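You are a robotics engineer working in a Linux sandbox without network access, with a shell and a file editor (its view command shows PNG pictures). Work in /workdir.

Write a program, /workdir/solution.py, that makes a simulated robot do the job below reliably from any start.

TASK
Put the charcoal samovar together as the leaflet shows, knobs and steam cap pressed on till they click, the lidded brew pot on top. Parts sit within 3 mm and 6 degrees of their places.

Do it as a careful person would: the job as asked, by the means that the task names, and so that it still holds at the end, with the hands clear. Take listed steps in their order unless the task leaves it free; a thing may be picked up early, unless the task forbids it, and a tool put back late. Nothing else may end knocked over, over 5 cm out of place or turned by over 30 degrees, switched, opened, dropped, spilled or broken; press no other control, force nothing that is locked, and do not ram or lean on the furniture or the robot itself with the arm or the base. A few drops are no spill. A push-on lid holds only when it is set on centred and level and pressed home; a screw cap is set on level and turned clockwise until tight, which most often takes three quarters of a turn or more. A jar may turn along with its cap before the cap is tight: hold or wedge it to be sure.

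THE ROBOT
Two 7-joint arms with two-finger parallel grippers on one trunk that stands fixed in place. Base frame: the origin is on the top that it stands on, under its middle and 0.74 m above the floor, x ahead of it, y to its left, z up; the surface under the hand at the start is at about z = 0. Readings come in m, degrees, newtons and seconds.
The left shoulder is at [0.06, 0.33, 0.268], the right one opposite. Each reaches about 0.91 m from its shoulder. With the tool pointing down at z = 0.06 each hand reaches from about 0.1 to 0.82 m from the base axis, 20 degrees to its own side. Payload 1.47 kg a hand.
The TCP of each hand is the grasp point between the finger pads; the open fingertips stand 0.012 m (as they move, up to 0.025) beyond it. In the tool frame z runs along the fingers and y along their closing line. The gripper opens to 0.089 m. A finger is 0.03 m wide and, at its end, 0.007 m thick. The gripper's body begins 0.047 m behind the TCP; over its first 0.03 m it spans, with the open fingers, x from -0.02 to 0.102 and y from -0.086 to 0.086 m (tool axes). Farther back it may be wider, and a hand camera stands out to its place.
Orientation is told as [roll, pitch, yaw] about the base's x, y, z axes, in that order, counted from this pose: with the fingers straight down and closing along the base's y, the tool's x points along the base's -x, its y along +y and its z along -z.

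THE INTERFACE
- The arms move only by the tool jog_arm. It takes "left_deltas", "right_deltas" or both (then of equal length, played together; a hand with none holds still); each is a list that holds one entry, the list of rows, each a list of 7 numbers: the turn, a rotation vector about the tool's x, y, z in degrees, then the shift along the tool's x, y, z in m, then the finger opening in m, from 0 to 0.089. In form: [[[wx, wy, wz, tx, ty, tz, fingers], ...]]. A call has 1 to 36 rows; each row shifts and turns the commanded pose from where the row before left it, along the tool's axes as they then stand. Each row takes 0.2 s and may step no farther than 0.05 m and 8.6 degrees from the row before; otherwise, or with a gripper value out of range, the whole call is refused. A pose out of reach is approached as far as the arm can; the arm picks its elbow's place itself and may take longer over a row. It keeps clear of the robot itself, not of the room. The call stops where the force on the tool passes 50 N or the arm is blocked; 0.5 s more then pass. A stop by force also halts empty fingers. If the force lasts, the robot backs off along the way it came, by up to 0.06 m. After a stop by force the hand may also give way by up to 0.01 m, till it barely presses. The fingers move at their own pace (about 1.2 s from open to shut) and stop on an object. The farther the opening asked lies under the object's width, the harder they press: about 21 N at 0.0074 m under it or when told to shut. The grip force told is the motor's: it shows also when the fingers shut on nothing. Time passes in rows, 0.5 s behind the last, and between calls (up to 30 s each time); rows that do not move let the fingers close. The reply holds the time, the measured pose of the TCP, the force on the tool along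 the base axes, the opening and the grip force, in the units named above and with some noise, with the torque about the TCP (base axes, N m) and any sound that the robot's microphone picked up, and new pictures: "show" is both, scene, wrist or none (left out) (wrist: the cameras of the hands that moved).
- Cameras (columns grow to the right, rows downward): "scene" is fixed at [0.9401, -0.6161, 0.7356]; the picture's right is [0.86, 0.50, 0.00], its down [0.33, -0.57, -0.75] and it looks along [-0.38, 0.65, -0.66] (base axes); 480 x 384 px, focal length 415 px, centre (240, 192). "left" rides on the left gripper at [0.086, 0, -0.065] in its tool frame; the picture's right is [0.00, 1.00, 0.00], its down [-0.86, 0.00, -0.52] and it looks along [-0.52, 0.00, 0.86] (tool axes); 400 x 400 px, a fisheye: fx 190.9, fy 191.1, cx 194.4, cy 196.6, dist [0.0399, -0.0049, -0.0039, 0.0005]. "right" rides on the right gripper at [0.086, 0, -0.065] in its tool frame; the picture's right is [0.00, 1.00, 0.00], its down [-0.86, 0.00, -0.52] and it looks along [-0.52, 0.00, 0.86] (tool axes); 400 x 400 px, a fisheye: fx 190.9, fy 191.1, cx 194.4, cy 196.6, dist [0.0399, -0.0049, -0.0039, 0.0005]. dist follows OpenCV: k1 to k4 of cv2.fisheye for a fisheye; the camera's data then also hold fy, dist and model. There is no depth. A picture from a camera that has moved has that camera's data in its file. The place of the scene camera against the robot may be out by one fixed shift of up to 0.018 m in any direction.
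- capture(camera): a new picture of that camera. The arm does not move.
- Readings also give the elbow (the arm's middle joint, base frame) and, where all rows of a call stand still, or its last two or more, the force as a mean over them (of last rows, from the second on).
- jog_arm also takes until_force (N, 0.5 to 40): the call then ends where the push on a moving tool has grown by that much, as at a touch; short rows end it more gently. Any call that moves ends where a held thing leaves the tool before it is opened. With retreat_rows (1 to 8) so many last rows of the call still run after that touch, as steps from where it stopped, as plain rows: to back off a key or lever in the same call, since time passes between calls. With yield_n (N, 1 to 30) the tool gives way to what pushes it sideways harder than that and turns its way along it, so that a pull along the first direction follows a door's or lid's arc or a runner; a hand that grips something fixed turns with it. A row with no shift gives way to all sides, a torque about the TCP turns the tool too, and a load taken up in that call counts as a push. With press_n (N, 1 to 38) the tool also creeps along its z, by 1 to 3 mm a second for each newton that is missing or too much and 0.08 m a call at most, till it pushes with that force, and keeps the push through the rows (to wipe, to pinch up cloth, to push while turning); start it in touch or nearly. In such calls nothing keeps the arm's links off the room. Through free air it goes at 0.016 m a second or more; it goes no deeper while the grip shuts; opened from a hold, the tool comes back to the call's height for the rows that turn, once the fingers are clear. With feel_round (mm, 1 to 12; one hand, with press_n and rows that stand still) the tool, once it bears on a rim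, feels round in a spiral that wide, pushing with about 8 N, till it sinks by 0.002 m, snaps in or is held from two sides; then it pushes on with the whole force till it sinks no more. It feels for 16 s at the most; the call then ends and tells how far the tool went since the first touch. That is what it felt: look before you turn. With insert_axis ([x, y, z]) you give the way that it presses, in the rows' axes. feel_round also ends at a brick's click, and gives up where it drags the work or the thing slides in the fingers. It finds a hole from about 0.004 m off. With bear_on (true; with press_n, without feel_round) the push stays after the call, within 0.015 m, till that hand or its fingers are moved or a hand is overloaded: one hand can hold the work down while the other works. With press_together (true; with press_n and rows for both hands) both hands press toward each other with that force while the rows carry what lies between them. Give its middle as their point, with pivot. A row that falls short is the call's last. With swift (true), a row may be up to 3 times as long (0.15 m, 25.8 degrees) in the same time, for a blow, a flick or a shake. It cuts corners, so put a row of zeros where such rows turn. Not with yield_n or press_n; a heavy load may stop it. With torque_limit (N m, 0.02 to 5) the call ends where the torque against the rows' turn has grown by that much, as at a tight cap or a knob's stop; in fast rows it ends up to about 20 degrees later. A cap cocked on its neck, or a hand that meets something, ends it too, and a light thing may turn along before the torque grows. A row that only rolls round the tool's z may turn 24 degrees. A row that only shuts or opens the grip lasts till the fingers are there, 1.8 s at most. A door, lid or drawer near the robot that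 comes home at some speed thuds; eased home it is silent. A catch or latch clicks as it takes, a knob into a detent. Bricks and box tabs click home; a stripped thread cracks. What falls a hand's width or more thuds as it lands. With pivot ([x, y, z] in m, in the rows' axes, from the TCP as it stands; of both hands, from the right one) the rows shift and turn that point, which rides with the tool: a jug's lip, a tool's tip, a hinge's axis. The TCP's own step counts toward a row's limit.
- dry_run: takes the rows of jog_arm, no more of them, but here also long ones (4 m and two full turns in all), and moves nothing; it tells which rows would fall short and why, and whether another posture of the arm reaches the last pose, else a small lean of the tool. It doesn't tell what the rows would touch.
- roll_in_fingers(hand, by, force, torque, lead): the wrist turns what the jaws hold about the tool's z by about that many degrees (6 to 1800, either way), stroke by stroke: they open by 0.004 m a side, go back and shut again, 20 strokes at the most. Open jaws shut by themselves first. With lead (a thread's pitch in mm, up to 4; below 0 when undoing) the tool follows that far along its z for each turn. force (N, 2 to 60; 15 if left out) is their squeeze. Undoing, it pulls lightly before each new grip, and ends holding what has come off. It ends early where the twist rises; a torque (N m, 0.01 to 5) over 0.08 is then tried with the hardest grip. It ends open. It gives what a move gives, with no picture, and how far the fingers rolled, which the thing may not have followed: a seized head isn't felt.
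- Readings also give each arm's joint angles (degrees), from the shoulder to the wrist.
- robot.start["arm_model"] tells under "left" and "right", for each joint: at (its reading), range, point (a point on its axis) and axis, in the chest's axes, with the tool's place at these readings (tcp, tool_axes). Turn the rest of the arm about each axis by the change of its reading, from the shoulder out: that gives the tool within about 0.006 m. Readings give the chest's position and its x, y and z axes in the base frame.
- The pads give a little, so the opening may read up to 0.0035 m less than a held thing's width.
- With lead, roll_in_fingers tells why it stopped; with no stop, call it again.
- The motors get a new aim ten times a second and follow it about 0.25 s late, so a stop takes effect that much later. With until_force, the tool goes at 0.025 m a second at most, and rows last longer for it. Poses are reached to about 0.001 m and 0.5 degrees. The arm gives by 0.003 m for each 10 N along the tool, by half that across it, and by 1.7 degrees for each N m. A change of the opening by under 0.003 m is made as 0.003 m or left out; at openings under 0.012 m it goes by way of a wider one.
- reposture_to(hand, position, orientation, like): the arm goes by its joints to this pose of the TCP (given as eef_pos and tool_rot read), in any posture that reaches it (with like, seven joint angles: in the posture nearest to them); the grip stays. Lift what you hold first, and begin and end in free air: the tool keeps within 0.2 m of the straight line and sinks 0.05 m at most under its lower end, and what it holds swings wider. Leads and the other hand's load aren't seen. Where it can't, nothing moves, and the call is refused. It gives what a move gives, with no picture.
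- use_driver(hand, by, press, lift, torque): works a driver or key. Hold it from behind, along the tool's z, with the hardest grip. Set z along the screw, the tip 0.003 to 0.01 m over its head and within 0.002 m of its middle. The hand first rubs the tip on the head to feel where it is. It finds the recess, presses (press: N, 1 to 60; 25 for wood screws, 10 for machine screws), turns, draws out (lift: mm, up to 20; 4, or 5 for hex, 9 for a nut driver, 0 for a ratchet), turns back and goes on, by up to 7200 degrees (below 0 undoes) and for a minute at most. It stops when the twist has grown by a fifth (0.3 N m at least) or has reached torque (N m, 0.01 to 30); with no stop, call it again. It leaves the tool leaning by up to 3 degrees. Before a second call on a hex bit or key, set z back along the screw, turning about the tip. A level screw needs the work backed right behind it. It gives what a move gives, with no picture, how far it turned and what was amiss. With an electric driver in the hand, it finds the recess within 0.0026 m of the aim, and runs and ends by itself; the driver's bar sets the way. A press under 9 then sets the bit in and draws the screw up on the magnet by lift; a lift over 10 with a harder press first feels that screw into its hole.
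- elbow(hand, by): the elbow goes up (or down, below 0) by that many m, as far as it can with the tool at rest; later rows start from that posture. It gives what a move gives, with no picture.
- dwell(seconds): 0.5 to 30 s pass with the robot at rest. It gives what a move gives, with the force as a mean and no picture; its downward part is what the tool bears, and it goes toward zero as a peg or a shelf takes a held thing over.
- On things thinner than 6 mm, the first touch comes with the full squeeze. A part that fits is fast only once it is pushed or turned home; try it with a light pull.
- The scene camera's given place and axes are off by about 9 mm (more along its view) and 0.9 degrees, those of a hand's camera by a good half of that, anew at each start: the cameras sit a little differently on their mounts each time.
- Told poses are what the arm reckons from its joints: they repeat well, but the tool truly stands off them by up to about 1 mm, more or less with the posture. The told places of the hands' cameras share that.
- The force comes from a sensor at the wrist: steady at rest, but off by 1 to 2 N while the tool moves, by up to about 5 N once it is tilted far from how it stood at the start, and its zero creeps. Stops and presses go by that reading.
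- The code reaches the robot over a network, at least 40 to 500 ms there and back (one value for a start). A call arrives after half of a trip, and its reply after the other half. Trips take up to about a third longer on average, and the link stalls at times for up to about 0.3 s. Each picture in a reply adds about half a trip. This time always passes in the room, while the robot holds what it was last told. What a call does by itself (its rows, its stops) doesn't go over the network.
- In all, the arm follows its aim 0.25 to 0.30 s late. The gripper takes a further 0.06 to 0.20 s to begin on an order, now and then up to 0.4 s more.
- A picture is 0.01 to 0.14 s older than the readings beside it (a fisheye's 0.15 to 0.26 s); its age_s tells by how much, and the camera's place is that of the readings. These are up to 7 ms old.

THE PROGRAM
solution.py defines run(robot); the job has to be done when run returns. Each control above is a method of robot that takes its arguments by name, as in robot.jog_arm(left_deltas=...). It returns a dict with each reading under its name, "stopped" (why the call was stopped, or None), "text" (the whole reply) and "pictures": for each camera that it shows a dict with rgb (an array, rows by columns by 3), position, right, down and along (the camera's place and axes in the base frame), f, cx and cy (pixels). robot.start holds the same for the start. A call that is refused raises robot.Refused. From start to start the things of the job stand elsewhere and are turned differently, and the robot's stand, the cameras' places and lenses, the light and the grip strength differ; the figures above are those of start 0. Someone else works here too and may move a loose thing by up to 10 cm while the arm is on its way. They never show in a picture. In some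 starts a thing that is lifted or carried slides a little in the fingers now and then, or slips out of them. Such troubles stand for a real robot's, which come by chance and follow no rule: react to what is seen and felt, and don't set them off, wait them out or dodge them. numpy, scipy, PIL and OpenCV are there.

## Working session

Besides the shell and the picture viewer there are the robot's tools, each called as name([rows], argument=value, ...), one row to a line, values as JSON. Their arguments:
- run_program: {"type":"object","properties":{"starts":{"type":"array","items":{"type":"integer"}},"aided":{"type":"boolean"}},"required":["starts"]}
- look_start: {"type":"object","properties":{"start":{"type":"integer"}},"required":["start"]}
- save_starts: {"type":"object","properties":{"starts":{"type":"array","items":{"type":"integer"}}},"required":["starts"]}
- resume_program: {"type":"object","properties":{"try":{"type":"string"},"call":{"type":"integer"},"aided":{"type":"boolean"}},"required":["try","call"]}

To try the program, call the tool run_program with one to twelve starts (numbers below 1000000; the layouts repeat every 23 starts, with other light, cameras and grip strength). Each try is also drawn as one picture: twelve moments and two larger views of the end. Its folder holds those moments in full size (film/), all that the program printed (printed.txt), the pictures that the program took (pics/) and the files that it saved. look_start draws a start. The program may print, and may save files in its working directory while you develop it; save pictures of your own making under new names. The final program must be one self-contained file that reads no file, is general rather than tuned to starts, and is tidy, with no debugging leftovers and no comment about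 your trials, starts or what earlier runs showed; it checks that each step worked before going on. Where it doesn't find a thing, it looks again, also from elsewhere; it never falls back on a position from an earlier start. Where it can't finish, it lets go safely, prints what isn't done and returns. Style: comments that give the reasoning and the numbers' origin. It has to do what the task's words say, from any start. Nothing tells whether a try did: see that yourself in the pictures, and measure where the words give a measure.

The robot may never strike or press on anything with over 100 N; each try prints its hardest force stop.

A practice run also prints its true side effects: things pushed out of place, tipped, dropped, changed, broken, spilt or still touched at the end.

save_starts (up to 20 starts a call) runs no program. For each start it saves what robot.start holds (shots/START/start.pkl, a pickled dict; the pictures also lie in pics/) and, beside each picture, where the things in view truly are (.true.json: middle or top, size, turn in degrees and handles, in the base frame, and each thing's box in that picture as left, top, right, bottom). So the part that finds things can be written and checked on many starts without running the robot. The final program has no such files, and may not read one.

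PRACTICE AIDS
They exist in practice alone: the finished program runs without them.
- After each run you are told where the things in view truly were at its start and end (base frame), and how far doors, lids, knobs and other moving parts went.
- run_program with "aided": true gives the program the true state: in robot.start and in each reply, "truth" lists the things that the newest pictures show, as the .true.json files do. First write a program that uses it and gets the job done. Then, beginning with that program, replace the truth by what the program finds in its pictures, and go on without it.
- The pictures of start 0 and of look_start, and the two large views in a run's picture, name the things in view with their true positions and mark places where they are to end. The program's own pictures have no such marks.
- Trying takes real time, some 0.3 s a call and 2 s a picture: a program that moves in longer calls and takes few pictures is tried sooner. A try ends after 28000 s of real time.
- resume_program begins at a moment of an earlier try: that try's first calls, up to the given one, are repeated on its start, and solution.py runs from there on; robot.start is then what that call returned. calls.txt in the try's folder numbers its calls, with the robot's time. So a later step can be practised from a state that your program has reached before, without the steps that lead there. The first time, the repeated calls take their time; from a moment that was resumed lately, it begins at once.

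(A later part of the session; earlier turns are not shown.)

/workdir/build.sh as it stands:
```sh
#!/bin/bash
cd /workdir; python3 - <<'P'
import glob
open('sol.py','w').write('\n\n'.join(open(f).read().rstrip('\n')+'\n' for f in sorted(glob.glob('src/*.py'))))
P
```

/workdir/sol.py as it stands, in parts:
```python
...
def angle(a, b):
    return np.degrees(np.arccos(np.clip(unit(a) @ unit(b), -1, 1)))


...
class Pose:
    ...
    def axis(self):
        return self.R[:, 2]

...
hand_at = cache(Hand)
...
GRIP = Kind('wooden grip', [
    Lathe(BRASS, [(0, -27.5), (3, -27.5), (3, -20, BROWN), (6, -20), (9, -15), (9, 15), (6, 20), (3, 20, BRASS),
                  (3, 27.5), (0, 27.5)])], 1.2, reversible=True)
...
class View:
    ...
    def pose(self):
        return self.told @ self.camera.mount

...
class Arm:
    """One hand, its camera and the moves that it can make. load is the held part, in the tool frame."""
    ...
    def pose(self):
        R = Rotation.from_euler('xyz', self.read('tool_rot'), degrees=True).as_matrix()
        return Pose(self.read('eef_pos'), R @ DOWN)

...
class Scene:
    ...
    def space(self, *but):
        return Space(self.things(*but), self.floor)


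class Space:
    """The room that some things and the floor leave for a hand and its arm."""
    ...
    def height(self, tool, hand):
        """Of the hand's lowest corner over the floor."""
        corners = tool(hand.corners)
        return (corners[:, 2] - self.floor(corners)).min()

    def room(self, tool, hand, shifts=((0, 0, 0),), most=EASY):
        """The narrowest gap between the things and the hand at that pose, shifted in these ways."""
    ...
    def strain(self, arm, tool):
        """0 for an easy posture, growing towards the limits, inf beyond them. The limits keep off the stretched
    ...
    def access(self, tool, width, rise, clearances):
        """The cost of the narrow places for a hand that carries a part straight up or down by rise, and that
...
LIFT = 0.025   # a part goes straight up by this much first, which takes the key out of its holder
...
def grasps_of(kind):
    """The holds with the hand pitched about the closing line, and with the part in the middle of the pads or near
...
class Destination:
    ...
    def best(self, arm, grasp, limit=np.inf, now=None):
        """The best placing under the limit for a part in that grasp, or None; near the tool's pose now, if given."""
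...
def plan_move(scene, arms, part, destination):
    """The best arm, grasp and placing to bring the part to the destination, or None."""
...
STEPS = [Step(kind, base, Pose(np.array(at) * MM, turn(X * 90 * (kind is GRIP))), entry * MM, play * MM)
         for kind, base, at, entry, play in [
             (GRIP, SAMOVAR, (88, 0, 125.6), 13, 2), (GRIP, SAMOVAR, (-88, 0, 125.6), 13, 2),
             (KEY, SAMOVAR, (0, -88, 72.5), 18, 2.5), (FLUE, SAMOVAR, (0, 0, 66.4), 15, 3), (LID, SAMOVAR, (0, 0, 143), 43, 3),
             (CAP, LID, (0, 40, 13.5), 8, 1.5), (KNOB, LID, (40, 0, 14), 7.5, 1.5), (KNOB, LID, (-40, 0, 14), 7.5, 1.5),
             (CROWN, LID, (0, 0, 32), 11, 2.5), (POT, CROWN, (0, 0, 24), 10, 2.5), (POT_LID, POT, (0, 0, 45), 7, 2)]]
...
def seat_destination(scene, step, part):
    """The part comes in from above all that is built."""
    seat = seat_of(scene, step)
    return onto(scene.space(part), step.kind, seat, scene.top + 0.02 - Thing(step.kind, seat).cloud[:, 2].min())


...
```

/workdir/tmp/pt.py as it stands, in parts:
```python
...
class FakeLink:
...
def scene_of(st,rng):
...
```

```bash
cd /workdir && cat solution.py && ls runs && ls tmp && ls runs/012* | head -30 && cat shots/11/pics/000_scene.true.json | head -c 2500
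```

```text
import sys; sys.path.insert(0,'/workdir')
from sol import *
import time
np.set_printoptions(precision=1,suppress=True,linewidth=160)
def run(robot):
    link=Link(robot); L,R=Arm(link,'left'),Arm(link,'right')
    def say(a,tag,goal):
        print(tag,'t',link.reading['t'],a.read('joint angles'),'err',(a.pose.p-goal.p)*1e3,turn_of(a.pose.R@goal.R.T),link.reading['stopped'])
    def rep(a,g):
        yaw=Rotation.from_matrix(g.R@DOWN).as_euler('xyz',degrees=True)
        try: link.call('reposture_to',hand=a.name,position=g.p.tolist(),orientation=yaw.tolist(),like=a.chain.solve(g).tolist()); a.aim=g; say(a,' rep',g)
        except robot.Refused as e: print('refused',e)
    g=Pose([.3,.47,.33],tool_turn(180)); L.follow(L.path(L.aim,g,.35)); say(L,'park',g); rep(L,g); print(link.reading['text'][:400])
    a=R
    for k,(p,yaw,lean) in enumerate((((.3,-.47,.33),180,(0,0,0)),((.6,-.3,.25),60,(0,0,0)),((.6,-.3,.25),300,(0,0,0)),((.6,.05,.3),100,(0,0,0)),((.4,-.3,.25),250,(0,0,0)),((.5,-.3,.2),180,(45,0,0)),((.5,-.3,.2),180,(-45,0,0)),((.5,-.3,.2),90,(0,-45,0)),((.5,-.3,.2),90,(0,40,0)),((.7,0,.25),200,(0,-15,0)))):
        g=Pose(p,tool_turn(yaw,lean)); print(k,a.chain.strain(g))
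        a.follow(a.path(a.aim,g,.25)); say(a,'jog',g)
        if k in(3,7):
            for _ in range(2): link.call('elbow',hand=a.name,by=.2); say(a,' elb',g)
            a.follow([g],rest=2); say(a,' rest',g)
        if k%3!=1: rep(a,g); a.follow([g],rest=2); say(a,' rest',g)
    for p,yaw in(((.5,-.3,.3),60),((.6,0,.3),290),((.3,-.47,.33),180)): rep(a,Pose(p,tool_turn(yaw)))
002_start1
004_start0
005_start13
006_start14
007_start14
008_start22
008_start5
008_start6
009_start11
010_start11
011_start16
011_start21
012_start0
012_start1
012_start13
012_start15
012_start19
012_start2
012_start3
012_start5
012_start7
012_start8
013_start11
M.pkl
a.png
aided_assembly.py
b.png
c1.py
c10.py
c2.py
c3.py
c4.py
c5.py
c6.py
c7.py
c8.py
c9.py
clusters.txt
col.npy
collect.py
d1.py
dd.py
ds.py
found.pkl
g008.pkl
g008b.pkl
k1.py
k2.py
k3.py
list.py
m009.pkl
m_parts.py
m_sam.py
mounts.pkl
mounts2.pkl
ortho.py
p1.py
p2.py
par.pkl
pt.py
r010.pkl
s1.py
s2.py
s3.py
sam.pkl
sheet.py
src_v0
t1.py
t2.py
t3.py
t4.py
t5.py
t6.py
t7.py
t8.py
t9.py
v1.py
v2.py
v3.py
v4.py
v5.py
v6.py
v7.py
runs/012_start0:
calls.txt
film
film.png
pics
printed.txt
shots.pkl
solution.py

runs/012_start1:
calls.txt
film
film.png
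pics
printed.txt
shots.pkl
solution.py

runs/012_start13:
calls.txt
film
film.png
pics
printed.txt
shots.pkl
solution.py

runs/012_start15:
calls.txt
film
{"time_s": 0.0, "things": [{"name": "charcoal samovar", "centre": [0.525, 0.039, 0.075], "size": [0.192, 0.173, 0.15], "yaw": 90.0, "tilt": 0, "foot_top_z": [0.0, 0.15], "box": [188, 154, 264, 237]}, {"name": "copper flue", "centre": [0.511, -0.339, 0.07], "size": [0.032, 0.032, 0.12], "yaw": 36.0, "tilt": 0, "foot_top_z": [0.01, 0.13], "box": [91, 302, 122, 343]}, {"name": "ring lid", "centre": [0.448, 0.221, 0.026], "size": [0.108, 0.108, 0.032], "yaw": -171.0, "tilt": 0, "foot_top_z": [0.01, 0.042], "box": [234, 148, 273, 177]}, {"name": "tap key", "centre": [0.44, -0.193, 0.037], "size": [0.032, 0.018, 0.053], "yaw": -9.0, "tilt": 0, "foot_top_z": [0.01, 0.063], "box": [134, 252, 145, 268]}, {"name": "wooden grip", "centre": [0.388, -0.113, 0.019], "size": [0.018, 0.055, 0.018], "yaw": 36.0, "tilt": 9, "foot_top_z": [0.009, 0.029], "box": [146, 220, 155, 240]}, {"name": "wooden grip", "centre": [0.504, -0.11, 0.019], "size": [0.018, 0.055, 0.018], "yaw": 76.0, "tilt": 9, "foot_top_z": [0.009, 0.029], "box": [180, 246, 195, 264]}, {"name": "samovar crown", "centre": [0.404, 0.342, 0.027], "size": [0.058, 0.058, 0.034], "yaw": 1.0, "tilt": 0, "foot_top_z": [0.01, 0.044], "box": [257, 119, 277, 139]}, {"name": "little brew pot", "centre": [0.601, 0.279, 0.036], "size": [0.102, 0.058, 0.052], "yaw": -15.0, "tilt": 0, "foot_top_z": [0.01, 0.062], "box": [301, 154, 328, 183]}, {"name": "brew pot lid", "centre": [0.581, 0.422, 0.023], "size": [0.04, 0.04, 0.026], "yaw": 129.0, "tilt": 0, "foot_top_z": [0.01, 0.036], "box": [326, 137, 340, 149]}, {"name": "black lid knob", "centre": [0.682, -0.205, 0.011], "size": [0.02, 0.02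, 0.021], "yaw": 169.0, "tilt": 0, "foot_top_z": [0.0, 0.021], "box": [216, 329, 226, 341]}, {"name": "black lid knob", "centre": [0.62, -0.09, 0.011], "size": [0.02, 0.02, 0.021], "yaw": -157.0, "tilt": 0, "foot_top_z": [0.0, 0.021], "box": [228, 273, 237, 284]}, {"name": "steam cap", "centre": [0.605, -0.311, 0.019], "size": [0.017, 0.017, 0.018], "yaw": 127.0, "tilt": 0, "foot_top_z": [0.01, 0.028], "box": [152, 346, 162, 357]}, {"name": "samovar leaflet", "centre": [0.213, -0.051, 0.133], "size": [0.42, 0.193, 0.265], "yaw": 98.0, "tilt": 0, "foot_top_z": [0.0, 0.265], "box": [3, 54, 196, 260]}, {"name": "drying board", "centre": [0.542, 0.316, 0.005], "size": [0.24, 0.29, 0.01], "yaw": 88.0, "tilt": 0, "foot_top_z": [0.0, 0.01], "box": [247, 117, 368, 215]}, {"name": "polishing board", "centre": [0.527, -0.222, 0.015], "size": [0.24, 
```

```bash
cd /workdir && cat tmp/aided_assembly.py | head -150; cut -c1-260 runs/010_start11/printed.txt | tail -90
```

```text
import sys; sys.path.insert(0,'/workdir')
from ex import *
import re
def ext(w): return np.interp(w*1e3,[0,20,30,50,70,89],[24.2,25,24.8,22.9,18.8,12.3])*1e-3
def run(robot):
    e=Ex(robot)
    try: body(e)
    finally: e.save()
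def body(e):
    t=e.get('charcoal samovar'); S=Pose([*t['centre'][:2],0],turn(Z*t['yaw']))@Pose([0,.029,0]); sy=t['yaw']
    rng=np.random.default_rng(1)
    park={'left':Pose([.3,.45,.35],tool_turn(180)),'right':Pose([.3,-.45,.35],tool_turn(180))}
    for a in (e.L,e.R): e.go(a,park[a.name],.38)
    for a in (e.L,e.R):
        for yaw in np.linspace(30,330,4):
            for k in range(20):
                if e.view(a,S.p+[0,0,.12],rng.uniform(.13,.26),yaw,rng.uniform(35,88),'cal',(rng.uniform(-12,35),rng.uniform(-30,30)),.25): break
        e.go(a,park[a.name],.3)
    def say(a,tag):
        tx=e.link.reading['text']; snd=[l for l in tx.split('\n') if re.search('heard|click',l,re.I)]
        print(' ',tag,S.inv(a.pose.p)*1e3,'F',a.read('ft_force'),'w',round(a.width*1e3,1),a.read('gripper_force'),str(e.link.reading['stopped'])[-95:-55],snd)
    def settle(a,goal):
        a.follow([goal],rest=2); a.follow([Pose(a.aim.p+goal.p-a.pose.p,goal.R@a.pose.R.T@a.aim.R)],rest=1)
    def do(*A,**K):
        for k in range(3):
            if once(*A,**K): return
    def once(a,name,k,width,tip,yaws,goal,goalyaw,period,press,show=True,H=.3,dx=0):
        """tip: fingertip height over the part's underside; goal: the part's underside in samovar frame (mm)"""
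        o=e.L if a is e.R else e.R
        t=e.get('charcoal samovar'); S2=Pose([*t['centre'][:2],0],turn(Z*t['yaw']))@Pose([0,.029,0])
        if np.linalg.norm(S2.p-S.p)>.0012: S.p=S2.p; print('moved',S.p)
        t=[t for t in e.truth if t['name']==name and np.linalg.norm(np.array(t['centre'])[:2]-S.p[:2])>.1 and t['centre'][2]<.1][0]
        c=np.array(t['centre']); a.opening=min(.089,width+.022)
        e.view(a,c,.17,180,80,'pre '+name,height=H)
        t=min([t for t in e.truth if t['name']==name],key=lambda t:np.linalg.norm(np.array(t['centre'])-c)); c=np.array(t['centre']); z0=c[2]-t['size'][2]/2
        best=[]
        for y in yaws:
          for m in range(int(360/period)):
            g=Pose([c[0],c[1],z0+tip+ext(width)],tool_turn(t['yaw']+y)); g=g.shifted(g.R[:,0]*dx)
            T=Pose(S(np.array(goal)*1e-3)+[0,0,tip+ext(width)],tool_turn(sy+goalyaw+y+m*period)); T=T.shifted(T.R[:,0]*dx)
            best.append((a.chain.strain(g)[0]+a.chain.strain(T)[0]+a.chain.strain(T.shifted([0,0,.06]))[0]+1e-4*abs(a.chain.wind(T)-180)+1e-4*abs(a.chain.wind(g)-180),len(best),g,T))
        s,_,g,T=min(best); print(name,t['centre'],t['yaw'],'strain',round(s,2))
        e.go(a,g.shifted([0,0,.04]),.15); settle(a,g.shifted([0,0,.04])); a.follow([a.aim.shifted([0,0,-.04])],step=.01,rest=1); e.snap(a,'around '+name)
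        a.opening=0; a.follow([a.aim]); say(a,'shut'); e.snap(a,'shut '+name)
        a.follow([a.aim.shifted([0,0,.05])],step=.015); a.follow([a.aim],rest=3); say(a,'lift'); r=e.snap(a,'held '+name)
        if a.width<width-.003:
            a.opening=.089; e.go(a,Pose([*a.aim.p[:2],.2],a.aim.R)); r=e.snap(a,'lost '+name); print('LOST',[(t['centre'],t['tilt']) for t in r['truth'] if t['name']==name]); return False
        if show:
            P=np.array([.45,a.chain.side*.08,.36]); oy=270 if o is e.L else 90
            for j,y in enumerate((180,90,135) if a is e.R else (180,270,225)):
                e.go(a,Pose(P,tool_turn(y+(0 if a is e.R else 0))),.3)
                for el in ((5,-22) if j%2==0 else (-22,5)):
                    if not e.view(o,P-[0,0,.03],.2+width*.4,oy,el,'seen '+name,height=.33): print('no view',el)
            e.snap(a,'held '+name); e.go(o,park[o.name],.35)
        up=.02 if name not in('copper flue','ring lid') else .1 if name=='copper flue' else .05
        e.go(a,T.shifted([0,0,up]),max(H,T.p[2]+up)); settle(a,T.shifted([0,0,up])); say(a,'over'); r=e.snap(a,'over '+name)
        for t in r['truth']:
            if t['name']==name and t['centre'][2]>.1: print('   truth',S.inv(t['centre'])*1e3,t['yaw']-sy,t['tilt'])
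        a.follow([a.aim.shifted([0,0,-up-.02])],step=.002,until_force=3); say(a,'touch'); e.snap(a,'touch '+name)
        for f in press:
            a.follow([a.aim],rest=6,press_n=f); say(a,f'press {f}')
        e.snap(a,'felt '+name)
        a.opening=width+.012; a.follow([a.aim]); say(a,'open')
        a.follow([a.aim.shifted([0,0,.06])],step=.01); r=e.snap(a,'after '+name)
        for t in r['truth']:
            if t['name'] in(name,'charcoal samovar') and t['centre'][2]>.07: print('   truth',t['name'],S.inv(t['centre'])*1e3,t['yaw']-sy,t['tilt'])
        if max(press)>30:
            a.opening=0; a.follow([a.aim]); a.follow([a.aim.shifted([0,0,-.06])],step=.002,until_force=3); say(a,'tip touch')
            for f in (20,37): a.follow([a.aim],rest=8,press_n=f); say(a,f'tip press {f}')
            a.follow([a.aim.shifted([0,0,.04])],step=.01); r=e.snap(a,'pressed '+name)
            print([(S.inv(t['centre'])*1e3,t['tilt']) for t in r['truth'] if t['name']==name])
        a.follow([Pose([*a.aim.p[:2],max(H,a.aim.p[2])],a.aim.R)]); return True
    R,L=e.R,e.L; rd=range(0,360,30)
    do(R,'wooden grip',0,.018,.002,(90,270),(88,0,116.6),0,180,[4])
    do(R,'wooden grip',0,.018,.002,(90,270),(-88,0,116.6),0,180,[4],show=False)
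    do(R,'tap key',0,.006,.031,(0,180),(0,-88,73),0,180,[5,15],show=False)
    do(R,'copper flue',0,.032,.095,rd,(0,0,66.5),0,30,[5,15],show=False)
    e.go(R,park['right'],.3)
    do(L,'ring lid',0,.044,.019,(0,180),(0,0,143),0,360,[5,15],show=False)
    e.go(L,park['left'],.3)
    def tang(name,w,tip,x,y,z,show):
        t=[t for t in e.truth if t['name']==name and t['centre'][2]<.1][0]
        do(R,name,0,w,tip,(bearing([x,y])-t['yaw']+sy+180*k for k in(0,1)),(x,y,z),t['yaw']-sy,180,[6,12,20,35],False)
    tang('steam cap',.017,.006,0,40,155,True)
    tang('black lid knob',.02,.009,40,0,155,True)
    tang('black lid knob',.02,.009,-40,0,155,False)
    e.go(R,park['right'],.3)
    do(L,'samovar crown',0,.058,.02,rd,(0,0,175),0,30,[5,15])
    do(L,'little brew pot',0,.058,.02,(0,180),(0,0,195),0,360,[4],H=.34)
    do(L,'brew pot lid',0,.013,.015,rd,(0,0,240),0,30,[3],H=.34)
    for yaw in (200,250,300):
        for el in (10,35,65): e.view(L,S.p+[0,0,.2],.21,yaw,el,'end',height=.36)
    e.go(L,park['left'],.36)
    for yaw in (50,100,150):
        for el in (10,35,65): e.view(R,S.p+[0,0,.2],.21,yaw,el,'end',height=.36)
    e.go(R,park['right'],.36)
  touch [  0.14   0.36 185.4 ] F [ 0.2 -0.7 -1. ] w 42.9 25.8  much as was asked; the commanded pose n []
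  press 5 [ -0.76  -0.94 185.2 ] F [-0.6  0.5  4.5] w 42.9 26.0  []
  press 15 [ -0.96  -1.04 184.3 ] F [-3.2  1.7 12.7] w 42.9 24.8  []
  open [ -0.86  -0.94 184.3 ] F [ 0.3 -0.5  0.6] w 55.5 0.1  []
   truth charcoal samovar [  4.54 -28.64  75.  ] 10.0 0
   truth ring lid [  0.54  -0.64 159.  ] -1.0 0
steam cap [0.605, -0.311, 0.019] 127.0 strain 0.0
  shut [-348.16 -112.24   40.3 ] F [0.4 0.  0.2] w 16.6 25.8  []
  lift [-347.66 -112.94   90.6 ] F [ 0.4  0.  -0.2] w 16.6 25.6  []
  over [ -0.06  39.86 205.7 ] F [0.4 0.1 0. ] w 16.6 25.3  []
   truth [ -0.46  38.36 184.  ] 37.0 0
  touch [ -0.76  39.96 187.7 ] F [0.3 0.  0.6] w 16.6 25.7  much as was asked; the commanded pose n []
  press 6 [  0.04  39.66 187.7 ] F [-1.8 -1.7  6.7] w 16.6 25.7  []
  press 12 [  0.14  39.56 187.2 ] F [-1.9 -2.7 11. ] w 16.6 26.3  []
  press 20 [  0.34  38.76 181.6 ] F [-4.3 -5.1 20.3] w 16.6 25.9  []
  press 35 [  0.64  38.46 181.5 ] F [-10.4 -11.4  35.6] w 16.6 26.2  []
  open [  0.94  38.46 181.6 ] F [0.4 1.  1.8] w 29.2 0.1  []
   truth charcoal samovar [  4.54 -28.64  75.  ] 10.0 0
   truth steam cap [ -1.46  38.36 166.  ] 24.0 0
  tip touch [ -0.26  39.66 199.9 ] F [ 0.4 -0.1  0.6] w 0.0 20.1  much as was asked; the commanded pose n []
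  tip press 20 [  1.14  38.76 199.1 ] F [-3.6 -4.3 19.9] w 0.0 20.3  []
  tip press 37 [  2.14  38.46 198.3 ] F [-10.1  -9.4  37.2] w 0.0 20.4  ['heard: snap']
[(array([ -0.46,  39.36, 165.  ]), 0)]
black lid knob [0.682, -0.205, 0.011] 169.0 strain 0.01
  shut [-241.06 -188.94   35.8 ] F [-0.2  0.2  2.7] w 19.2 26.2  []
  lift [-241.56 -189.34   84.2 ] F [ 0.6  0.  -0.1] w 19.2 25.8  []
  over [ 40.14  -0.54 208.8 ] F [ 0.6 -0.1  0. ] w 19.2 26.3  []
   truth [ 39.54  -0.64 184.  ] 80.0 0
  touch [ 40.54  -0.84 193.  ] F [ 0.5 -0.1  0.6] w 19.2 26.0  much as was asked; the commanded pose n []
  press 6 [ 40.84  -0.84 192.9 ] F [ 0.4 -0.4  5.7] w 19.2 26.2  []
  press 12 [ 41.04  -0.84 192.8 ] F [-1.8 -3.  11.8] w 19.2 25.6  []
  press 20 [ 41.84  -1.24 190.1 ] F [-3.7 -3.8 18.9] w 19.2 25.8  []
  press 35 [ 43.74  -1.04 181.7 ] F [-7.7 -7.9 35.9] w 19.2 26.0  []
  open [ 43.64  -1.04 181.4 ] F [ 0.5 -0.2  0.4] w 31.4 0.0  []
   truth charcoal samovar [  4.54 -28.64  75.  ] 9.0 0
   truth black lid knob [ 41.54   0.36 168.  ] 80.0 0
  tip touch [ 41.14  -1.34 203.  ] F [ 0.4 -0.2  0.8] w 0.0 20.9  much as was asked; the commanded pose n []
  tip press 20 [ 42.44  -2.64 202.4 ] F [-2.3 -4.3 19.7] w 0.0 21.5  []
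  tip press 37 [ 44.84  -2.14 201.5 ] F [-7.1 -6.2 36.2] w 0.0 20.3  ['heard: snap']
[(array([ 40.54,   1.36, 167.  ]), 0), (array([-126.46, -127.64,   11.  ]), 0)]
black lid knob [0.62, -0.09, 0.011] -157.0 strain 0.01
  shut [-126.06 -127.14   35.6 ] F [-0.2 -0.5  3.1] w 19.6 26.0  []
  lift [-126.56 -127.14   84.8 ] F [ 0.6 -0.2 -0.1] w 19.6 26.0  []
  over [-40.06   0.46 208.5 ] F [ 0.5 -0.1 -0.1] w 19.2 25.5  []
   truth [ 40.54   1.36 167.  ] 80.0 0
   truth [-40.46   0.36 183.  ] -246.0 6
  touch [-40.16  -0.04 193.8 ] F [0.4 0.1 0.8] w 19.2 25.9  much as was asked; the commanded pose n []
  press 6 [-39.66  -0.24 193.5 ] F [-1.6 -1.6  5.8] w 19.2 25.5  []
  press 12 [-39.06  -0.84 193.  ] F [-2.2 -2.4 11.4] w 19.2 25.4  []
  press 20 [-38.26  -1.94 190.  ] F [-2.  -2.7 17.3] w 19.2 26.1  []
  press 35 [-37.56  -1.84 181.8 ] F [-10.3  -8.   35.7] w 19.2 25.7  ['heard: snap']
  open [-37.86  -1.74 181.7 ] F [ 0.6 -0.2  0. ] w 31.4 0.0  []
   truth charcoal samovar [  4.54 -28.64  75.  ] 9.0 0
   truth black lid knob [ 40.54   0.36 167.  ] 80.0 0
   truth black lid knob [-39.46  -1.64 167.  ] -245.0 0
  tip touch [-39.76  -0.74 201.9 ] F [ 0.4 -0.1  0.9] w 0.0 21.2  much as was asked; the commanded pose n []
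  tip press 20 [-38.96  -1.44 201.7 ] F [-6.6 -6.3 19.9] w 0.0 19.9  []
  tip press 37 [-38.76  -2.04 201.6 ] F [-12.3 -11.1  36.9] w 0.0 20.1  []
[(array([ 40.54,   0.36, 167.  ]), 0), (array([-39.46,  -2.64, 167.  ]), 0)]
samovar crown [0.404, 0.342, 0.027] 1.0 strain 0.28
  shut [305.84  89.06  51.5 ] F [ 0.  -0.7  0.6] w 58.1 25.5  []
  lift [305.84  88.66 101.  ] F [-0.1 -0.6 -0.4] w 58.1 25.2  []
  over [ -0.06  -0.54 236.4 ] F [-0.1 -0.5 -0.5] w 58.1 25.3  []
   truth [ -0.46  -0.64 212.  ] -120.0 0
  touch [ -0.76  -0.64 216.5 ] F [-0.4 -0.4  0.6] w 58.1 25.5  much as was asked; the commanded pose n []
  press 5 [ -0.86  -0.84 216.4 ] F [-0.1 -0.8  5. ] w 58.1 24.9  []
  press 15 [ -1.46  -1.84 211.3 ] F [-1.  -0.1 11.5] w 57.7 24.7  []
  open [ -1.26  -1.54 211.1 ] F [-0.1 -0.5  0.2] w 69.6 0.0  []
   truth charcoal samovar [  4.54 -28.64  75.  ] 9.0 0
   truth samovar crown [ -0.46  -1.64 192.  ] -120.0 0
little brew pot [0.601, 0.279, 0.036] -15.0 strain 0.01
  shut [ 242.84 -108.64   51.5 ] F [-0.3 -0.5  0.6] w 58.1 25.2  []
  lift [ 243.04 -108.74  101.1 ] F [-0.2 -0.6 -0.7] w 58.1 25.8  []
  over [ -0.66  -0.34 256.3 ] F [-0.4 -0.3 -0.6] w 58.1 25.5  []
   truth [ -0.46  -0.64 241.  ] 0.0 0
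  touch [ -0.16  -0.44 240.3 ] F [-0.5 -0.4  0.5] w 58.1 25.6  much as was asked; the commanded pose n []
  press 4 [ -0.26  -0.64 240.3 ] F [-1.1  0.3  2.9] w 58.1 25.4  []
  open [ -0.16  -0.34 238.3 ] F [-0.3 -0.6  0.3] w 70.3 0.0  []
   truth charcoal samovar [  4.54 -28.64  75.  ] 9.0 0
   truth little brew pot [ -0.46  -0.64 225.  ] 0.0 0
brew pot lid [0.581, 0.422, 0.023] 129.0 strain 0.0
  shut [385.74 -88.84  50.  ] F [-0.3 -0.3  0.3] w 13.7 25.9  []
  lift [385.44 -88.44  99.8 ] F [-0.1 -0.3  0.1] w 13.7 26.4  []
  over [ -0.26   0.16 299.3 ] F [-0.2 -0.6  0.1] w 13.7 25.8  []
   truth [ -0.46   0.36 272.  ] -1.0 0
  touch [  0.04  -0.44 284.  ] F [-0.4 -0.5  0.9] w 13.7 25.5  much as was asked; the commanded pose n []
  press 3 [  0.34   0.06 283.9 ] F [-0.3 -0.1  3. ] w 13.7 26.3  []
  open [  0.34   0.26 283.  ] F [-0.1 -0.8  0.4] w 24.8 0.0  []
   truth charcoal samovar [  4.54 -28.64  75.  ] 9.0 0
   truth brew pot lid [  0.54   0.36 257.  ] -1.0 0
```

```bash
cd /workdir && cat tmp/t3.py tmp/t6.py tmp/t9.py tmp/collect.py
```

```text
from dd import *
import time
def err(t,T):
    P=tpose(T); per=t.kind.period or 1; return f"{np.linalg.norm((t.pose.p-P.p)[:2])*1e3:.1f}mm/{(bearing(t.pose.R[:,0])-T['yaw']+per/2)%per-per/2:.1f}"
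DEBUG.append(0); out={}; good={}; bad={}; MM2={}
for st in map(int,sys.argv[1:]) if sys.argv[1:] else runs():
    S=load(st); C=cams_of(); V=views_of(S,C,'survey'); T=truth_of(S,'survey'); t0=time.time()
    E=[Evidence(v,[]) for v in V]; body=find_standing(BODY,E,(.3,-.3),(.8,.3),.02,[0]); t1=time.time()
    line=f"{st} body {err(body,T['charcoal samovar'][0])[:6]} {match(body,E)[1]:.2f}"
    for h in C:
        CV=views_of(S,C,'cal',h); b=find_standing(BODY,[Evidence(v,[]) for v in CV],body.pose.p[:2]-.11,body.pose.p[:2]+.12,.02,[0])
        sam=calibrate(b,CV); sam=fit(sam,CV+views_of(S,C,'survey',h),[],level(.003,2),(4,3,2,2,1.5,1.5),calibrate=True); m=np.r_[C[h].mount.p,turn_of(C[h].mount.R)]-MOUNT[st][h]
        line+=f" | {err(sam,truth_of(S,'cal',h)['charcoal samovar'][0])} sup {support(sam,CV,[])[0]:.2f} dm {np.linalg.norm(m[:3])*1e3:.1f}/{np.linalg.norm(m[3:]):.2f}"
    MM2[st]={h:np.r_[C[h].mount.p,turn_of(C[h].mount.R)] for h in C}; t2=time.time(); print(line)
    sam=Thing(SAMOVAR,tpose(T['charcoal samovar'][0]))
    E=[Evidence(v,[sam]) for v in V]; leaf=find_leaflet(E,[sam]); [e.explain(leaf) for e in E]; t3=time.time()
    B=find_boards(E,[sam,leaf]); t4=time.time()
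    line=f"   leaf {err(leaf,T['samovar leaflet'][0])} "+' '.join(f"{b.kind.name[:3]} {err(b,T[b.kind.name][0])}" for b in B); things=[sam,leaf]+B
    for k in (LID,FLUE,POT,CROWN,POT_LID,KEY,GRIP,GRIP,KNOB,KNOB,CAP):
        p=find_part(k,E,things,ground_of(B))
        if p is None: line+=f' | {k.name} NONE'; continue
        u=min([u for n in T if KIND.get(n) is k for u in T[n]],key=lambda u:np.linalg.norm(u['centre']-p.middle))
        tl=angle(p.pose.axis,Z); tl=abs(tl-90) if k is GRIP else min(tl,180-tl) if k.reversible else tl
        line+=f" | {k.name[-5:]} {np.linalg.norm(u['centre']-p.middle)*1e3:.0f} {match(p,E)[1]:.2f}"+(f" t{tl:.0f}/{u['tilt']}" if abs(tl-u['tilt'])>20 else '')
        [e.explain(p) for e in E]; things.append(p)
    for n,c,vote,m,sh in DEBUG[1:]:
        d=min(np.linalg.norm(u['centre']-c) for nn in T if nn in KIND and KIND[nn].name==n for u in T[nn])
        if st not in(1,15): (good if d<.01 else bad).setdefault(n,[]).append((m+.5*vote,vote,m,sh))
    del DEBUG[1:]
    print(line,np.diff([t0,t1,t2,t3,t4,time.time()]).round(),flush=True); out[st]=[(t.kind.name,t.pose.p,t.pose.R) for t in things]
pickle.dump(MM2,open('tmp/mounts2.pkl','wb')); pickle.dump(out,open('tmp/found.pkl','wb'))
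for n in good: print(n,'good min',np.array(sorted(good[n])[:2]).ravel(),'bad max',np.array(sorted(bad.get(n,[]))[-2:]).ravel())
from dd import *
import time
MOUNT.update(pickle.load(open('tmp/mounts2.pkl','rb'))); F=pickle.load(open('tmp/found.pkl','rb')); KN={k.name:k for k in KIND.values()}
only=sys.argv[1].split(',') if sys.argv[1:] else None; res={}; ims=[]; rng=np.random.default_rng(0)
for st in runs():
    S=load(st); C=cams_of(st); th=[Thing(KN[n],Pose(p,R)) for n,p,R in F[st]]; ground=ground_of(th[2:4])
    idx=[i for i,s in enumerate(S) if s[0].startswith('close')]; groups=[]
    for i in idx:
        if groups and S[groups[-1][0]][0]==S[i][0] and len(groups[-1])<3: groups[-1].append(i)
        else: groups.append([i])
    for g in groups:
        name=S[g[0]][0][6:]; h=S[g[0]][1]; k=KIND[name]
        if (st in(1,15) and h=='right') or (only and not any(o in name for o in only)): continue
        V=[View(r['pictures'][h],C[h],tool_of(l,h),l[h+'_grip_width']) for t,h,r,l in (S[i] for i in g)]
        us=[[u for u in S[i][2]['truth'] if u['name']==name] for i in g]
        if not us[-1]: continue
        u=min(us[-1],key=lambda u:np.linalg.norm(V[-1].project(np.array(u['centre']))-[200,225])); c=np.array(u['centre'])
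        if any(U and min(np.linalg.norm(c-w['centre']) for w in U)>.003 for U in us): print(st,name,'moved'); continue
        others=[t for t in th if np.linalg.norm(t.middle-c)>.012 and t.kind is not SAMOVAR]+[Thing(SAMOVAR,tpose(truth_of(S,'cal','right')['charcoal samovar'][0]))]
        t=time.time(); p,m=examine(k,c+rng.normal(size=3)*.002,V,others,ground); t=time.time()-t
        tl=angle(p.pose.axis,Z); e=np.linalg.norm(p.middle-c)*1e3; txt=f'{st}:{e:.1f}'
        if k is GRIP: dt=(bearing(p.pose.axis)-u['yaw'])%180-90; txt+=f'/y{dt:.0f}'
        else:
            tl=min(tl,180-tl) if k.reversible else tl; dt=tl-u['tilt']
            if u['tilt'] or tl>.1: txt+=f"/t{tl:.0f}({u['tilt']})"
            if k.period: dy=(bearing(p.pose.R[:,0])-u['yaw']+k.period/2)%k.period-k.period/2; txt+=f'/y{dy:.0f}'; dt=max(abs(dt),abs(dy)*(u['tilt']<20))
        txt+=f'/m{m*10:.0f}'+'*'*(3-len(g))
        if e>2.5 or abs(dt)>4: txt='!'+txt; ims+=[draw(v,[p],c,k.radius*1.6,200) for v in (V*3)[:3]]
        res.setdefault(name,[]).append((txt,t))
for n,L in res.items(): print(n,'%.1fs'%np.mean([t for _,t in L]),' '.join(t for t,_ in L))
if ims: sheet(ims[:54],9,'tmp/a.png')
from dd import *
S=shots('010'); C=cams_of(); Mo,sam=pickle.load(open('tmp/r010.pkl','rb'))
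for h in C: C[h].mount=Mo[h]
ims=[]
for t,h,r,l in S:
    w=t.split()[0]; name=t[len(w)+1:]
    if w=='around': prev=(t,h,r,l)
    if w not in('shut','held','over','touch'): continue
    T=tool_of(l,h); v=View(r['pictures'][h],C[h],T,l[h+'_grip_width']); k=KIND[name]
    if w=='shut':
        us=[u for u in r['truth'] if u['name']==name]
        if not us: us=[u for u in prev[2]['truth'] if u['name']==name]
        u=min(us,key=lambda u:np.linalg.norm(u['centre']-T.p)); held=T.inv@tpose(u); m=held(k.middle); held=held.shifted(-Y*m[1]); print(name,m*1e3)
    if l[h+'_grip_width']<.003: continue
    p0=Thing(k,T@held); p=fit(p0,[v],[],np.array([.002,.0003,.002,.5,4,3*(k.period==360)]),(4,3,2,1.5),T.R)
    d=np.r_[(p.middle-p0.middle)@T.R*1e3,turn_of(p.pose.R@p0.pose.R.T)@T.R]; print('  ',w,d,np.array(support(p0,[v],[])),round(support(p,[v],[])[0],2))
    if w in('held','over') and k in(KEY,CAP,KNOB,POT_LID,GRIP): ims.append(draw(v,[p],p.middle,k.radius*1.3+.004,300))
    prev=(t,h,r,l)
sheet(ims,6,'tmp/a.png')
import sys; sys.path.insert(0,'/workdir')
from ex import *
NAMES=['copper flue','ring lid','tap key','wooden grip','samovar crown','little brew pot','brew pot lid','black lid knob','steam cap']
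def run(robot):
    e=Ex(robot)
    try: body(e)
    finally:
        e.shots=[(t,h,r,{k:v for k,v in l.items() if k not in('truth','text','arm_model')}) for t,h,r,l in e.shots]; e.save()
def body(e):
    park={'left':Pose([.33,.45,.33],tool_turn(180)),'right':Pose([.33,-.45,.33],tool_turn(180))}
    def lift(a):
        j=a.read('joint angles'); el=a.read('elbow'); want=a.chain.solve(a.pose)
        if want is not None and a.chain.forward(want)[1][3][2]>el[2]+.02:
            e.link.call('elbow',hand=a.name,by=.15); print('elbow',j[2],el,'->',a.read('joint angles')[2],a.read('elbow'),(a.pose.p-a.aim.p)*1e3)
    for a in (e.L,e.R): e.go(a,park[a.name],.33)
    for a in (e.L,e.R):
        for yaw in (50,110,160,200,250,310):
            if not e.view(a,[.52,a.chain.side*.27,0],.325,yaw,63,'survey',(8,0),.22): print('no survey',yaw)
            lift(a)
        t=e.get('charcoal samovar'); B=Pose([*t['centre'][:2],0],turn(Z*t['yaw']))((0,.029,.11))
        for yaw,el in ((315,50),(225,75),(135,50),(45,75)):
            for dy,de in((0,0),(20,0),(-20,0),(0,15),(0,-15),(40,10),(-40,10),(40,-20),(-40,-20)):
                if e.view(a,B,.2,yaw+dy,el+de,'cal',(8,0),.22): break
            lift(a)
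        e.go(a,park[a.name],.3)
    for a in (e.L,e.R):
        for t in sorted([t for t in e.truth if t['name'] in NAMES and t['centre'][1]*a.chain.side>0],key=lambda t:t['centre'][0]):
            yaws=(60,180,300) if a.chain.wind(a.aim)<180 else (300,180,60)
            for yaw in yaws:
                t=min([u for u in e.truth if u['name']==t['name']],key=lambda u:np.linalg.norm(np.subtract(u['centre'],t['centre'])))
                d=.13+.5*max(t['size'])
                for dd,dy,el in [(dd,dy,el) for dd in(0,.04,.09) for dy in(0,30,-30) for el in(58,72,45)]:
                    if e.view(a,t['centre'],d+dd,yaw+dy,el,'close '+t['name'],(8,0),.2): break
            lift(a)
        e.go(a,park[a.name],.3)
```

View /workdir/runs/010_start11/film.png

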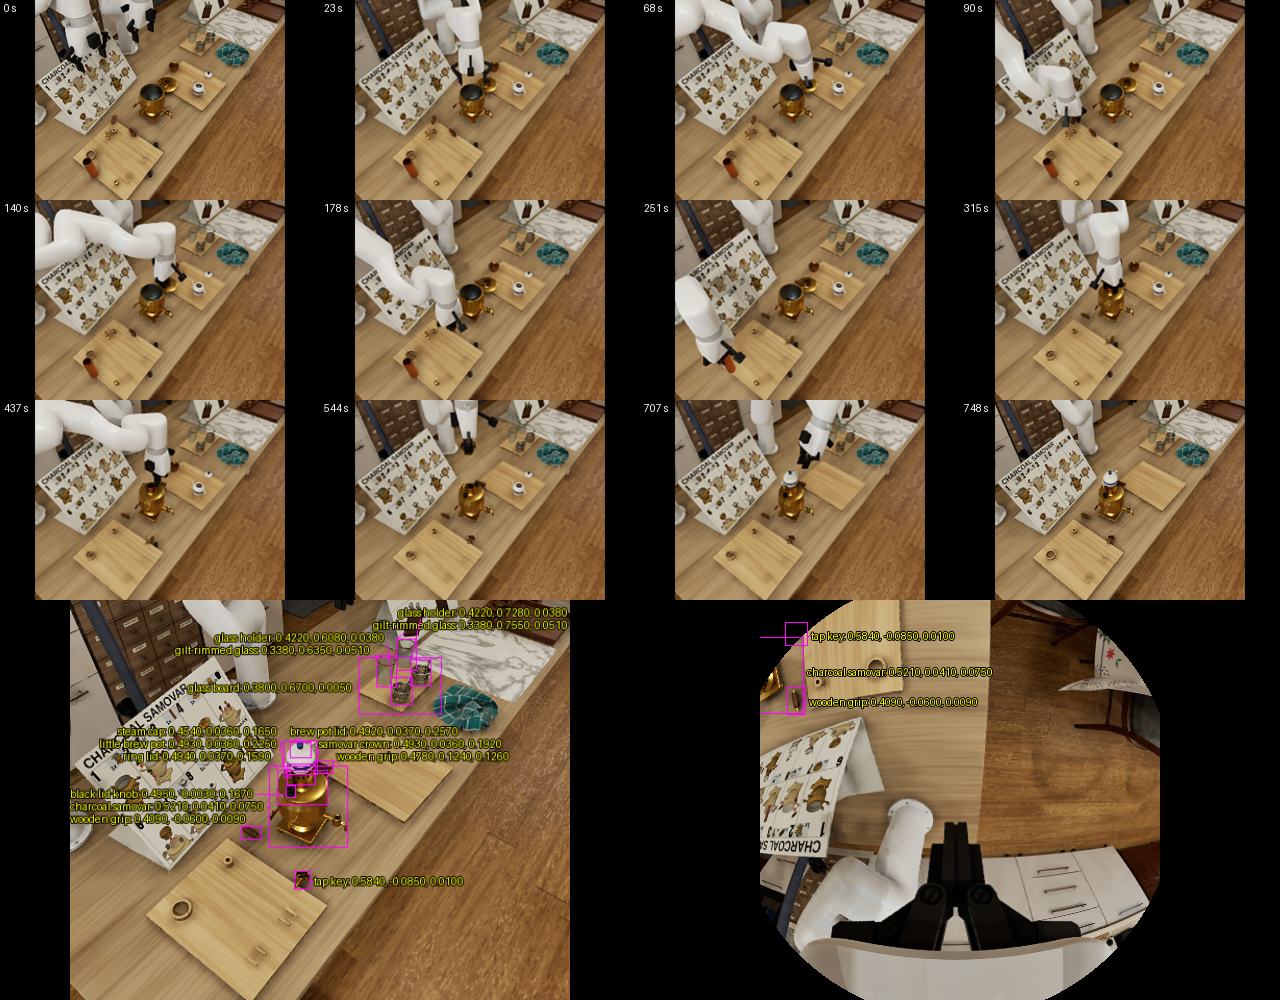

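```bash
cd /workdir && ./build.sh && cat > tmp/q1.py <<'E'
from pt import *
rng=np.random.default_rng(0); st=int(sys.argv[1]); sc=scene_of(st,rng); link=FakeLink(st); arms=[Arm(link,n) for n in('left','right')]
step=STEPS[0]
for part in [p for p in sc.loose if p.kind is GRIP]:
    dest=seat_destination(sc,step,part); space=sc.space(part); own=Space([part],sc.floor)
    print('part',part.middle,part.pose.axis, 'rise',dest.rise)
    for g in grasps_of(GRIP):
        tool=part.pose@g.pose
        if g.cost>0.01 or angle(tool.axis,-Z)>21: continue
        if abs(g.pose.axis[2])>.01: continue
        print('lean',round(angle(tool.axis,-Z)),'h',round(space.height(tool,hand_at(g.width))*1e3,1),'own',round(own.room(tool,hand_at(g.width+.0015))*1e3,2),'acc',space.access(tool,g.width,LIFT,(.02,.011)),[(round(space.strain(a,tool),2),dest.best(a,g)) and (round(space.strain(a,tool),2),dest.best(a,g) and round(dest.best(a,g).cost,2)) for a in arms])
    plan=plan_move(sc,arms,part,dest); print(plan.cost,plan.grasp.cost,plan.placing.cost,plan.opening,plan.placing.opening)
E
./py tmp/q1.py 11
```

```text
part [ 0.39 -0.11  0.02] [ 0.59 -0.81  0.  ] rise 0.053397305322383154
lean 0 h 2.0 own 0.75 acc (np.float64(0.5630053655107748), 0.038000000000000006) [(np.float64(0.0), np.float64(0.32)), (np.float64(0.21), np.float64(0.37))]
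lean 15 h -2.0 own 0.75 acc (inf, None) [(np.float64(0.0), np.float64(0.32)), (inf, np.float64(0.37))]
lean 15 h -2.0 own 0.75 acc (inf, None) [(np.float64(0.02), np.float64(0.32)), (np.float64(0.01), np.float64(0.37))]
lean 15 h -2.0 own 0.75 acc (inf, None) [(inf, np.float64(0.32)), (np.float64(0.01), np.float64(0.37))]
lean 0 h 2.0 own 0.75 acc (np.float64(0.5630053655107761), 0.038000000000000006) [(inf, np.float64(0.32)), (np.float64(0.22), np.float64(0.37))]
lean 15 h -2.0 own 0.75 acc (inf, None) [(inf, np.float64(0.32)), (inf, np.float64(0.37))]
0.6524175970841175 0.1 0.30208064892439573 0.038000000000000006 0.030000000000000002
part [ 0.5  -0.11  0.02] [ 0.97 -0.24  0.  ] rise 0.053397305322383154
lean 0 h 2.0 own 0.75 acc (inf, None) [(np.float64(0.02), np.float64(0.32)), (np.float64(0.05), np.float64(0.37))]
lean 15 h -2.0 own 0.75 acc (np.float64(0.18424817376721003), 0.038000000000000006) [(np.float64(0.0), np.float64(0.32)), (np.float64(0.37), np.float64(0.37))]
lean 15 h -0.1 own 0.75 acc (inf, None) [(inf, np.float64(0.32)), (inf, np.float64(0.37))]
lean 15 h -0.1 own 0.75 acc (inf, None) [(inf, np.float64(0.32)), (inf, np.float64(0.37))]
lean 0 h 2.0 own 0.75 acc (inf, None) [(np.float64(0.09), np.float64(0.32)), (np.float64(0.05), np.float64(0.37))]
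lean 15 h -2.0 own 0.75 acc (np.float64(0.18424817376720937), 0.038000000000000006) [(np.float64(0.01), np.float64(0.32)), (inf, np.float64(0.37))]
1.3089190253328011 0.1 0.4420833358396692 0.038000000000000006 0.030000000000000002
```

```bash
cd /workdir && (./py tmp/pt.py 0 1 2 3 4 5 6 7 8 9 10 11 > tmp/pt_a.txt 2>&1 & ./py tmp/pt.py 12 13 14 15 16 17 18 19 20 21 22 > tmp/pt_b.txt 2>&1; wait); cat tmp/pt_a.txt tmp/pt_b.txt
```

```text
0 OK [0.48 0.  ] grip:l2.4/10/10 grip:r2.6/30/30  key:r0.5/0/0 flue:r0.2/0/0  lid:l0.1/0/0  cap:r0.4/10/10 knob:r2.6/30/30 R1>knob:r1.8/1/5/t85 R0>knob:l1.9/25/45/t15 knob:l0.2/0/0 rown:l0.0/0/0  pot:l0.0/0/0  lid:l0.0/0/0
1 OK [ 0.6  -0.06] grip:r0.4/0/15 grip:r0.8/0/0  key:r0.5/0/0 flue:r3.2/61/30  lid:r0.1/0/0  cap:r0.5/10/10 knob:l0.2/0/0 R0>knob:r2.6/44/25/t15 knob:r0.1/0/0 rown:l0.1/0/0  pot:l0.1/0/0  lid:l0.3/10/10
2 OK [0.58 0.03] grip:r1.2/10/18 grip:r1.1/10/10 R0> key:r1.4/39/30/t0  key:l0.5/0/0 flue:r0.2/0/0  lid:l0.1/0/0  cap:l0.4/10/10 knob:r0.1/0/0 knob:r0.2/0/0 rown:l0.1/23/0  pot:l0.0/0/0  lid:l1.2/23/10
3 OK [ 0.61 -0.05] NOROUTE grip:r0.7/0/15 grip:r1.5/10/10  key:r0.6/10/10 flue:r0.2/0/0  lid:r0.1/0/0 R1> cap:r1.6/30/30/t120 R0> cap:r2.1/43/23/t17  cap:r0.4/10/10 knob:r0.1/0/0 knob:r0.8/10/10 rown:l0.1/0/0  pot:l0.1/10/10  lid:l0.3/10/10
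4 OK [0.56 0.07] grip:r1.2/0/0 grip:r0.7/0/15  key:l0.5/0/0 flue:l0.2/0/0  lid:r0.1/0/0  cap:r0.4/10/10 knob:l0.1/0/0 knob:r0.2/0/0 rown:r0.2/21/0  pot:l0.0/0/0  lid:l0.0/0/0
5 FAIL [0.57 0.09] grip:r0.8/10/10 wooden grip STUCK t90  key:r0.5/0/0 flue:r0.4/0/0  lid:l0.1/0/0  cap:r1.0/10/10 R1>knob:l1.6/20/20/t120 R0>knob:l1.7/43/26/t15 knob:l0.2/0/0 knob:r0.2/0/0 rown:l0.0/0/0  pot:l0.0/0/0  lid:l0.0/0/0
6 OK [ 0.57 -0.03] grip:r2.4/10/10 grip:r0.7/0/15  key:r0.7/0/0 flue:r0.2/0/0  lid:r0.1/0/0  cap:r0.4/10/10 knob:r0.3/0/0 knob:r0.9/10/10 rown:l0.1/20/0  pot:l0.0/0/0  lid:l0.0/0/0
7 FAIL [ 0.53 -0.05] wooden grip STUCK t90 wooden grip STUCK t90 tap key STUCK t106 flue:r0.2/0/0  lid:l0.3/10/10  cap:r0.4/10/10 knob:r0.2/0/0 knob:r0.1/0/0 rown:l0.0/0/0  pot:l0.0/0/0  lid:l0.0/0/0
8 OK [0.62 0.02] grip:r0.4/0/15 grip:l0.9/15/15  key:l0.5/0/0 flue:r0.3/0/0  lid:l0.1/13/0  cap:r0.9/10/10 knob:r0.8/0/0 knob:r0.4/10/10 rown:l0.1/0/0  pot:l0.0/0/0  lid:l0.4/27/10
9 FAIL [ 0.61 -0.04] grip:r0.6/10/18 grip:r1.0/0/0  key:l0.5/0/0 flue:r0.2/0/0  lid:r0.1/0/0 steam cap STUCK t0 R0>knob:r5.2/37/45/t15 knob:r0.1/0/0 knob:r0.2/0/0 rown:l0.1/0/0  pot:l0.1/0/0  lid:l0.3/10/10
10 OK [ 0.51 -0.08] grip:r0.8/0/15 grip:r0.5/0/15  key:r0.5/0/0 flue:r0.2/0/0  lid:l0.2/11/0  cap:r0.4/10/10 knob:r0.1/0/0 knob:r0.4/10/10 rown:l0.1/19/0  pot:l0.0/0/0  lid:l0.0/0/0
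11 OK [0.5  0.04] grip:l1.3/10/18 NOROUTE grip:l0.7/0/15  key:l0.5/0/0 flue:r0.2/0/0  lid:r0.1/0/0  cap:r0.4/10/10 knob:l0.8/10/10 knob:r0.7/0/0 rown:l0.2/0/0  pot:l0.0/0/0  lid:l0.0/0/0
12 OK [0.49 0.08] grip:l0.7/0/15 grip:r0.7/0/15  key:r1.6/20/20 flue:r0.2/0/0  lid:l0.2/0/0  cap:r0.4/10/10 R0>knob:r4.3/42/28/t15 knob:l0.2/0/0 knob:l0.1/0/0 rown:l0.4/6/20  pot:l0.1/0/0  lid:l0.0/0/0
13 FAIL [ 0.65 -0.02] wooden grip STUCK t90 grip:l0.7/0/15  key:r0.5/0/0 flue:l0.3/10/10  lid:l0.2/10/10  cap:r0.9/10/10 knob:r0.4/10/10 knob:r0.2/0/0 rown:r0.2/14/10  pot:r0.1/0/0  lid:l0.3/10/10
14 OK [ 0.54 -0.02] grip:r0.6/10/18 grip:r0.7/0/15  key:r0.5/0/0 flue:l0.2/0/0  lid:r0.1/0/0  cap:r0.4/10/10 knob:r0.1/0/0 knob:r0.2/0/0 rown:l0.0/0/0  pot:l0.0/0/0  lid:l0.7/28/10
15 FAIL [ 0.63 -0.01] grip:r1.4/10/10 wooden grip STUCK t90  key:r0.5/0/0 flue:r0.3/0/0  lid:r0.1/10/0  cap:l0.4/10/10 knob:r0.3/0/0 knob:r0.2/0/0 rown:l0.5/2/20  pot:l0.0/0/0  lid:l0.3/19/10
16 FAIL [ 0.57 -0.08] NOROUTE grip:r0.7/0/15 grip:r0.6/0/15  key:r0.5/0/0 flue:r3.2/61/30  lid:r0.1/0/0  cap:r0.4/10/10 R1>knob:r1.7/30/30/t120 R0>knob:r1.6/23/45/t15 knob:r0.1/0/0 lid knob STUCK t84 rown:l0.0/0/0  pot:l0.0/0/0  lid:l0.3/10/10
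17 OK [0.49 0.02] grip:l0.8/0/15 grip:r0.6/10/18  key:r0.5/0/0 flue:l3.0/61/30  lid:r0.1/0/0  cap:l0.4/10/10 knob:r0.1/0/0 R0>knob:r2.4/44/25/t15 knob:l0.2/0/0 rown:l0.0/0/0  pot:l0.0/0/0  lid:l0.1/0/0
18 FAIL [0.56 0.02] wooden grip STUCK t90 grip:r0.7/0/15  key:r0.5/0/0 flue:r0.2/0/0  lid:r0.1/0/0  cap:r0.4/0/0 knob:l0.1/0/0 R0>knob:r4.6/14/57/t15 knob:l0.1/0/0 rown:l0.2/0/0  pot:l0.0/0/0  lid:l0.0/0/0
19 OK [0.59 0.05] grip:r0.9/10/10 grip:r1.4/0/15  key:l0.5/0/0 flue:l1.7/48/30  lid:r0.1/0/0  cap:l0.4/10/10 R0>knob:l3.5/32/35/t15 knob:l0.2/0/0 knob:r0.1/0/0 rown:l0.1/0/0  pot:l0.1/0/0  lid:l0.0/0/0
20 OK [ 0.55 -0.01] grip:r0.7/0/15 grip:r1.2/10/18  key:r0.5/0/0 flue:r0.3/0/0  lid:l0.1/12/0  cap:r0.4/10/10 R1>knob:l1.4/15/5/t85 R0>knob:r1.8/45/26/t15 knob:r0.2/0/0 knob:r0.2/0/0 rown:l0.1/0/0  pot:l0.0/0/0  lid:l0.0/0/0
21 OK [ 0.49 -0.06] grip:r1.2/10/10 grip:r1.1/10/10  key:r0.5/0/0 flue:l4.2/61/30  lid:r0.1/0/0 R1> cap:r0.3/6/5/t85 R0> cap:r2.1/45/23/t17  cap:r0.4/10/10 knob:r0.2/0/0 knob:r0.1/0/0 rown:l0.3/8/10  pot:l0.0/0/0  lid:l0.0/0/0
22 OK [ 0.47 -0.05] grip:l1.6/10/10 grip:r0.4/0/15  key:r0.5/0/0 flue:r0.2/0/0  lid:l0.1/11/0  cap:r0.5/10/10 knob:r0.2/0/0 knob:r0.1/0/0 rown:l0.1/0/0  pot:l0.0/0/0  lid:l0.0/0/0
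```

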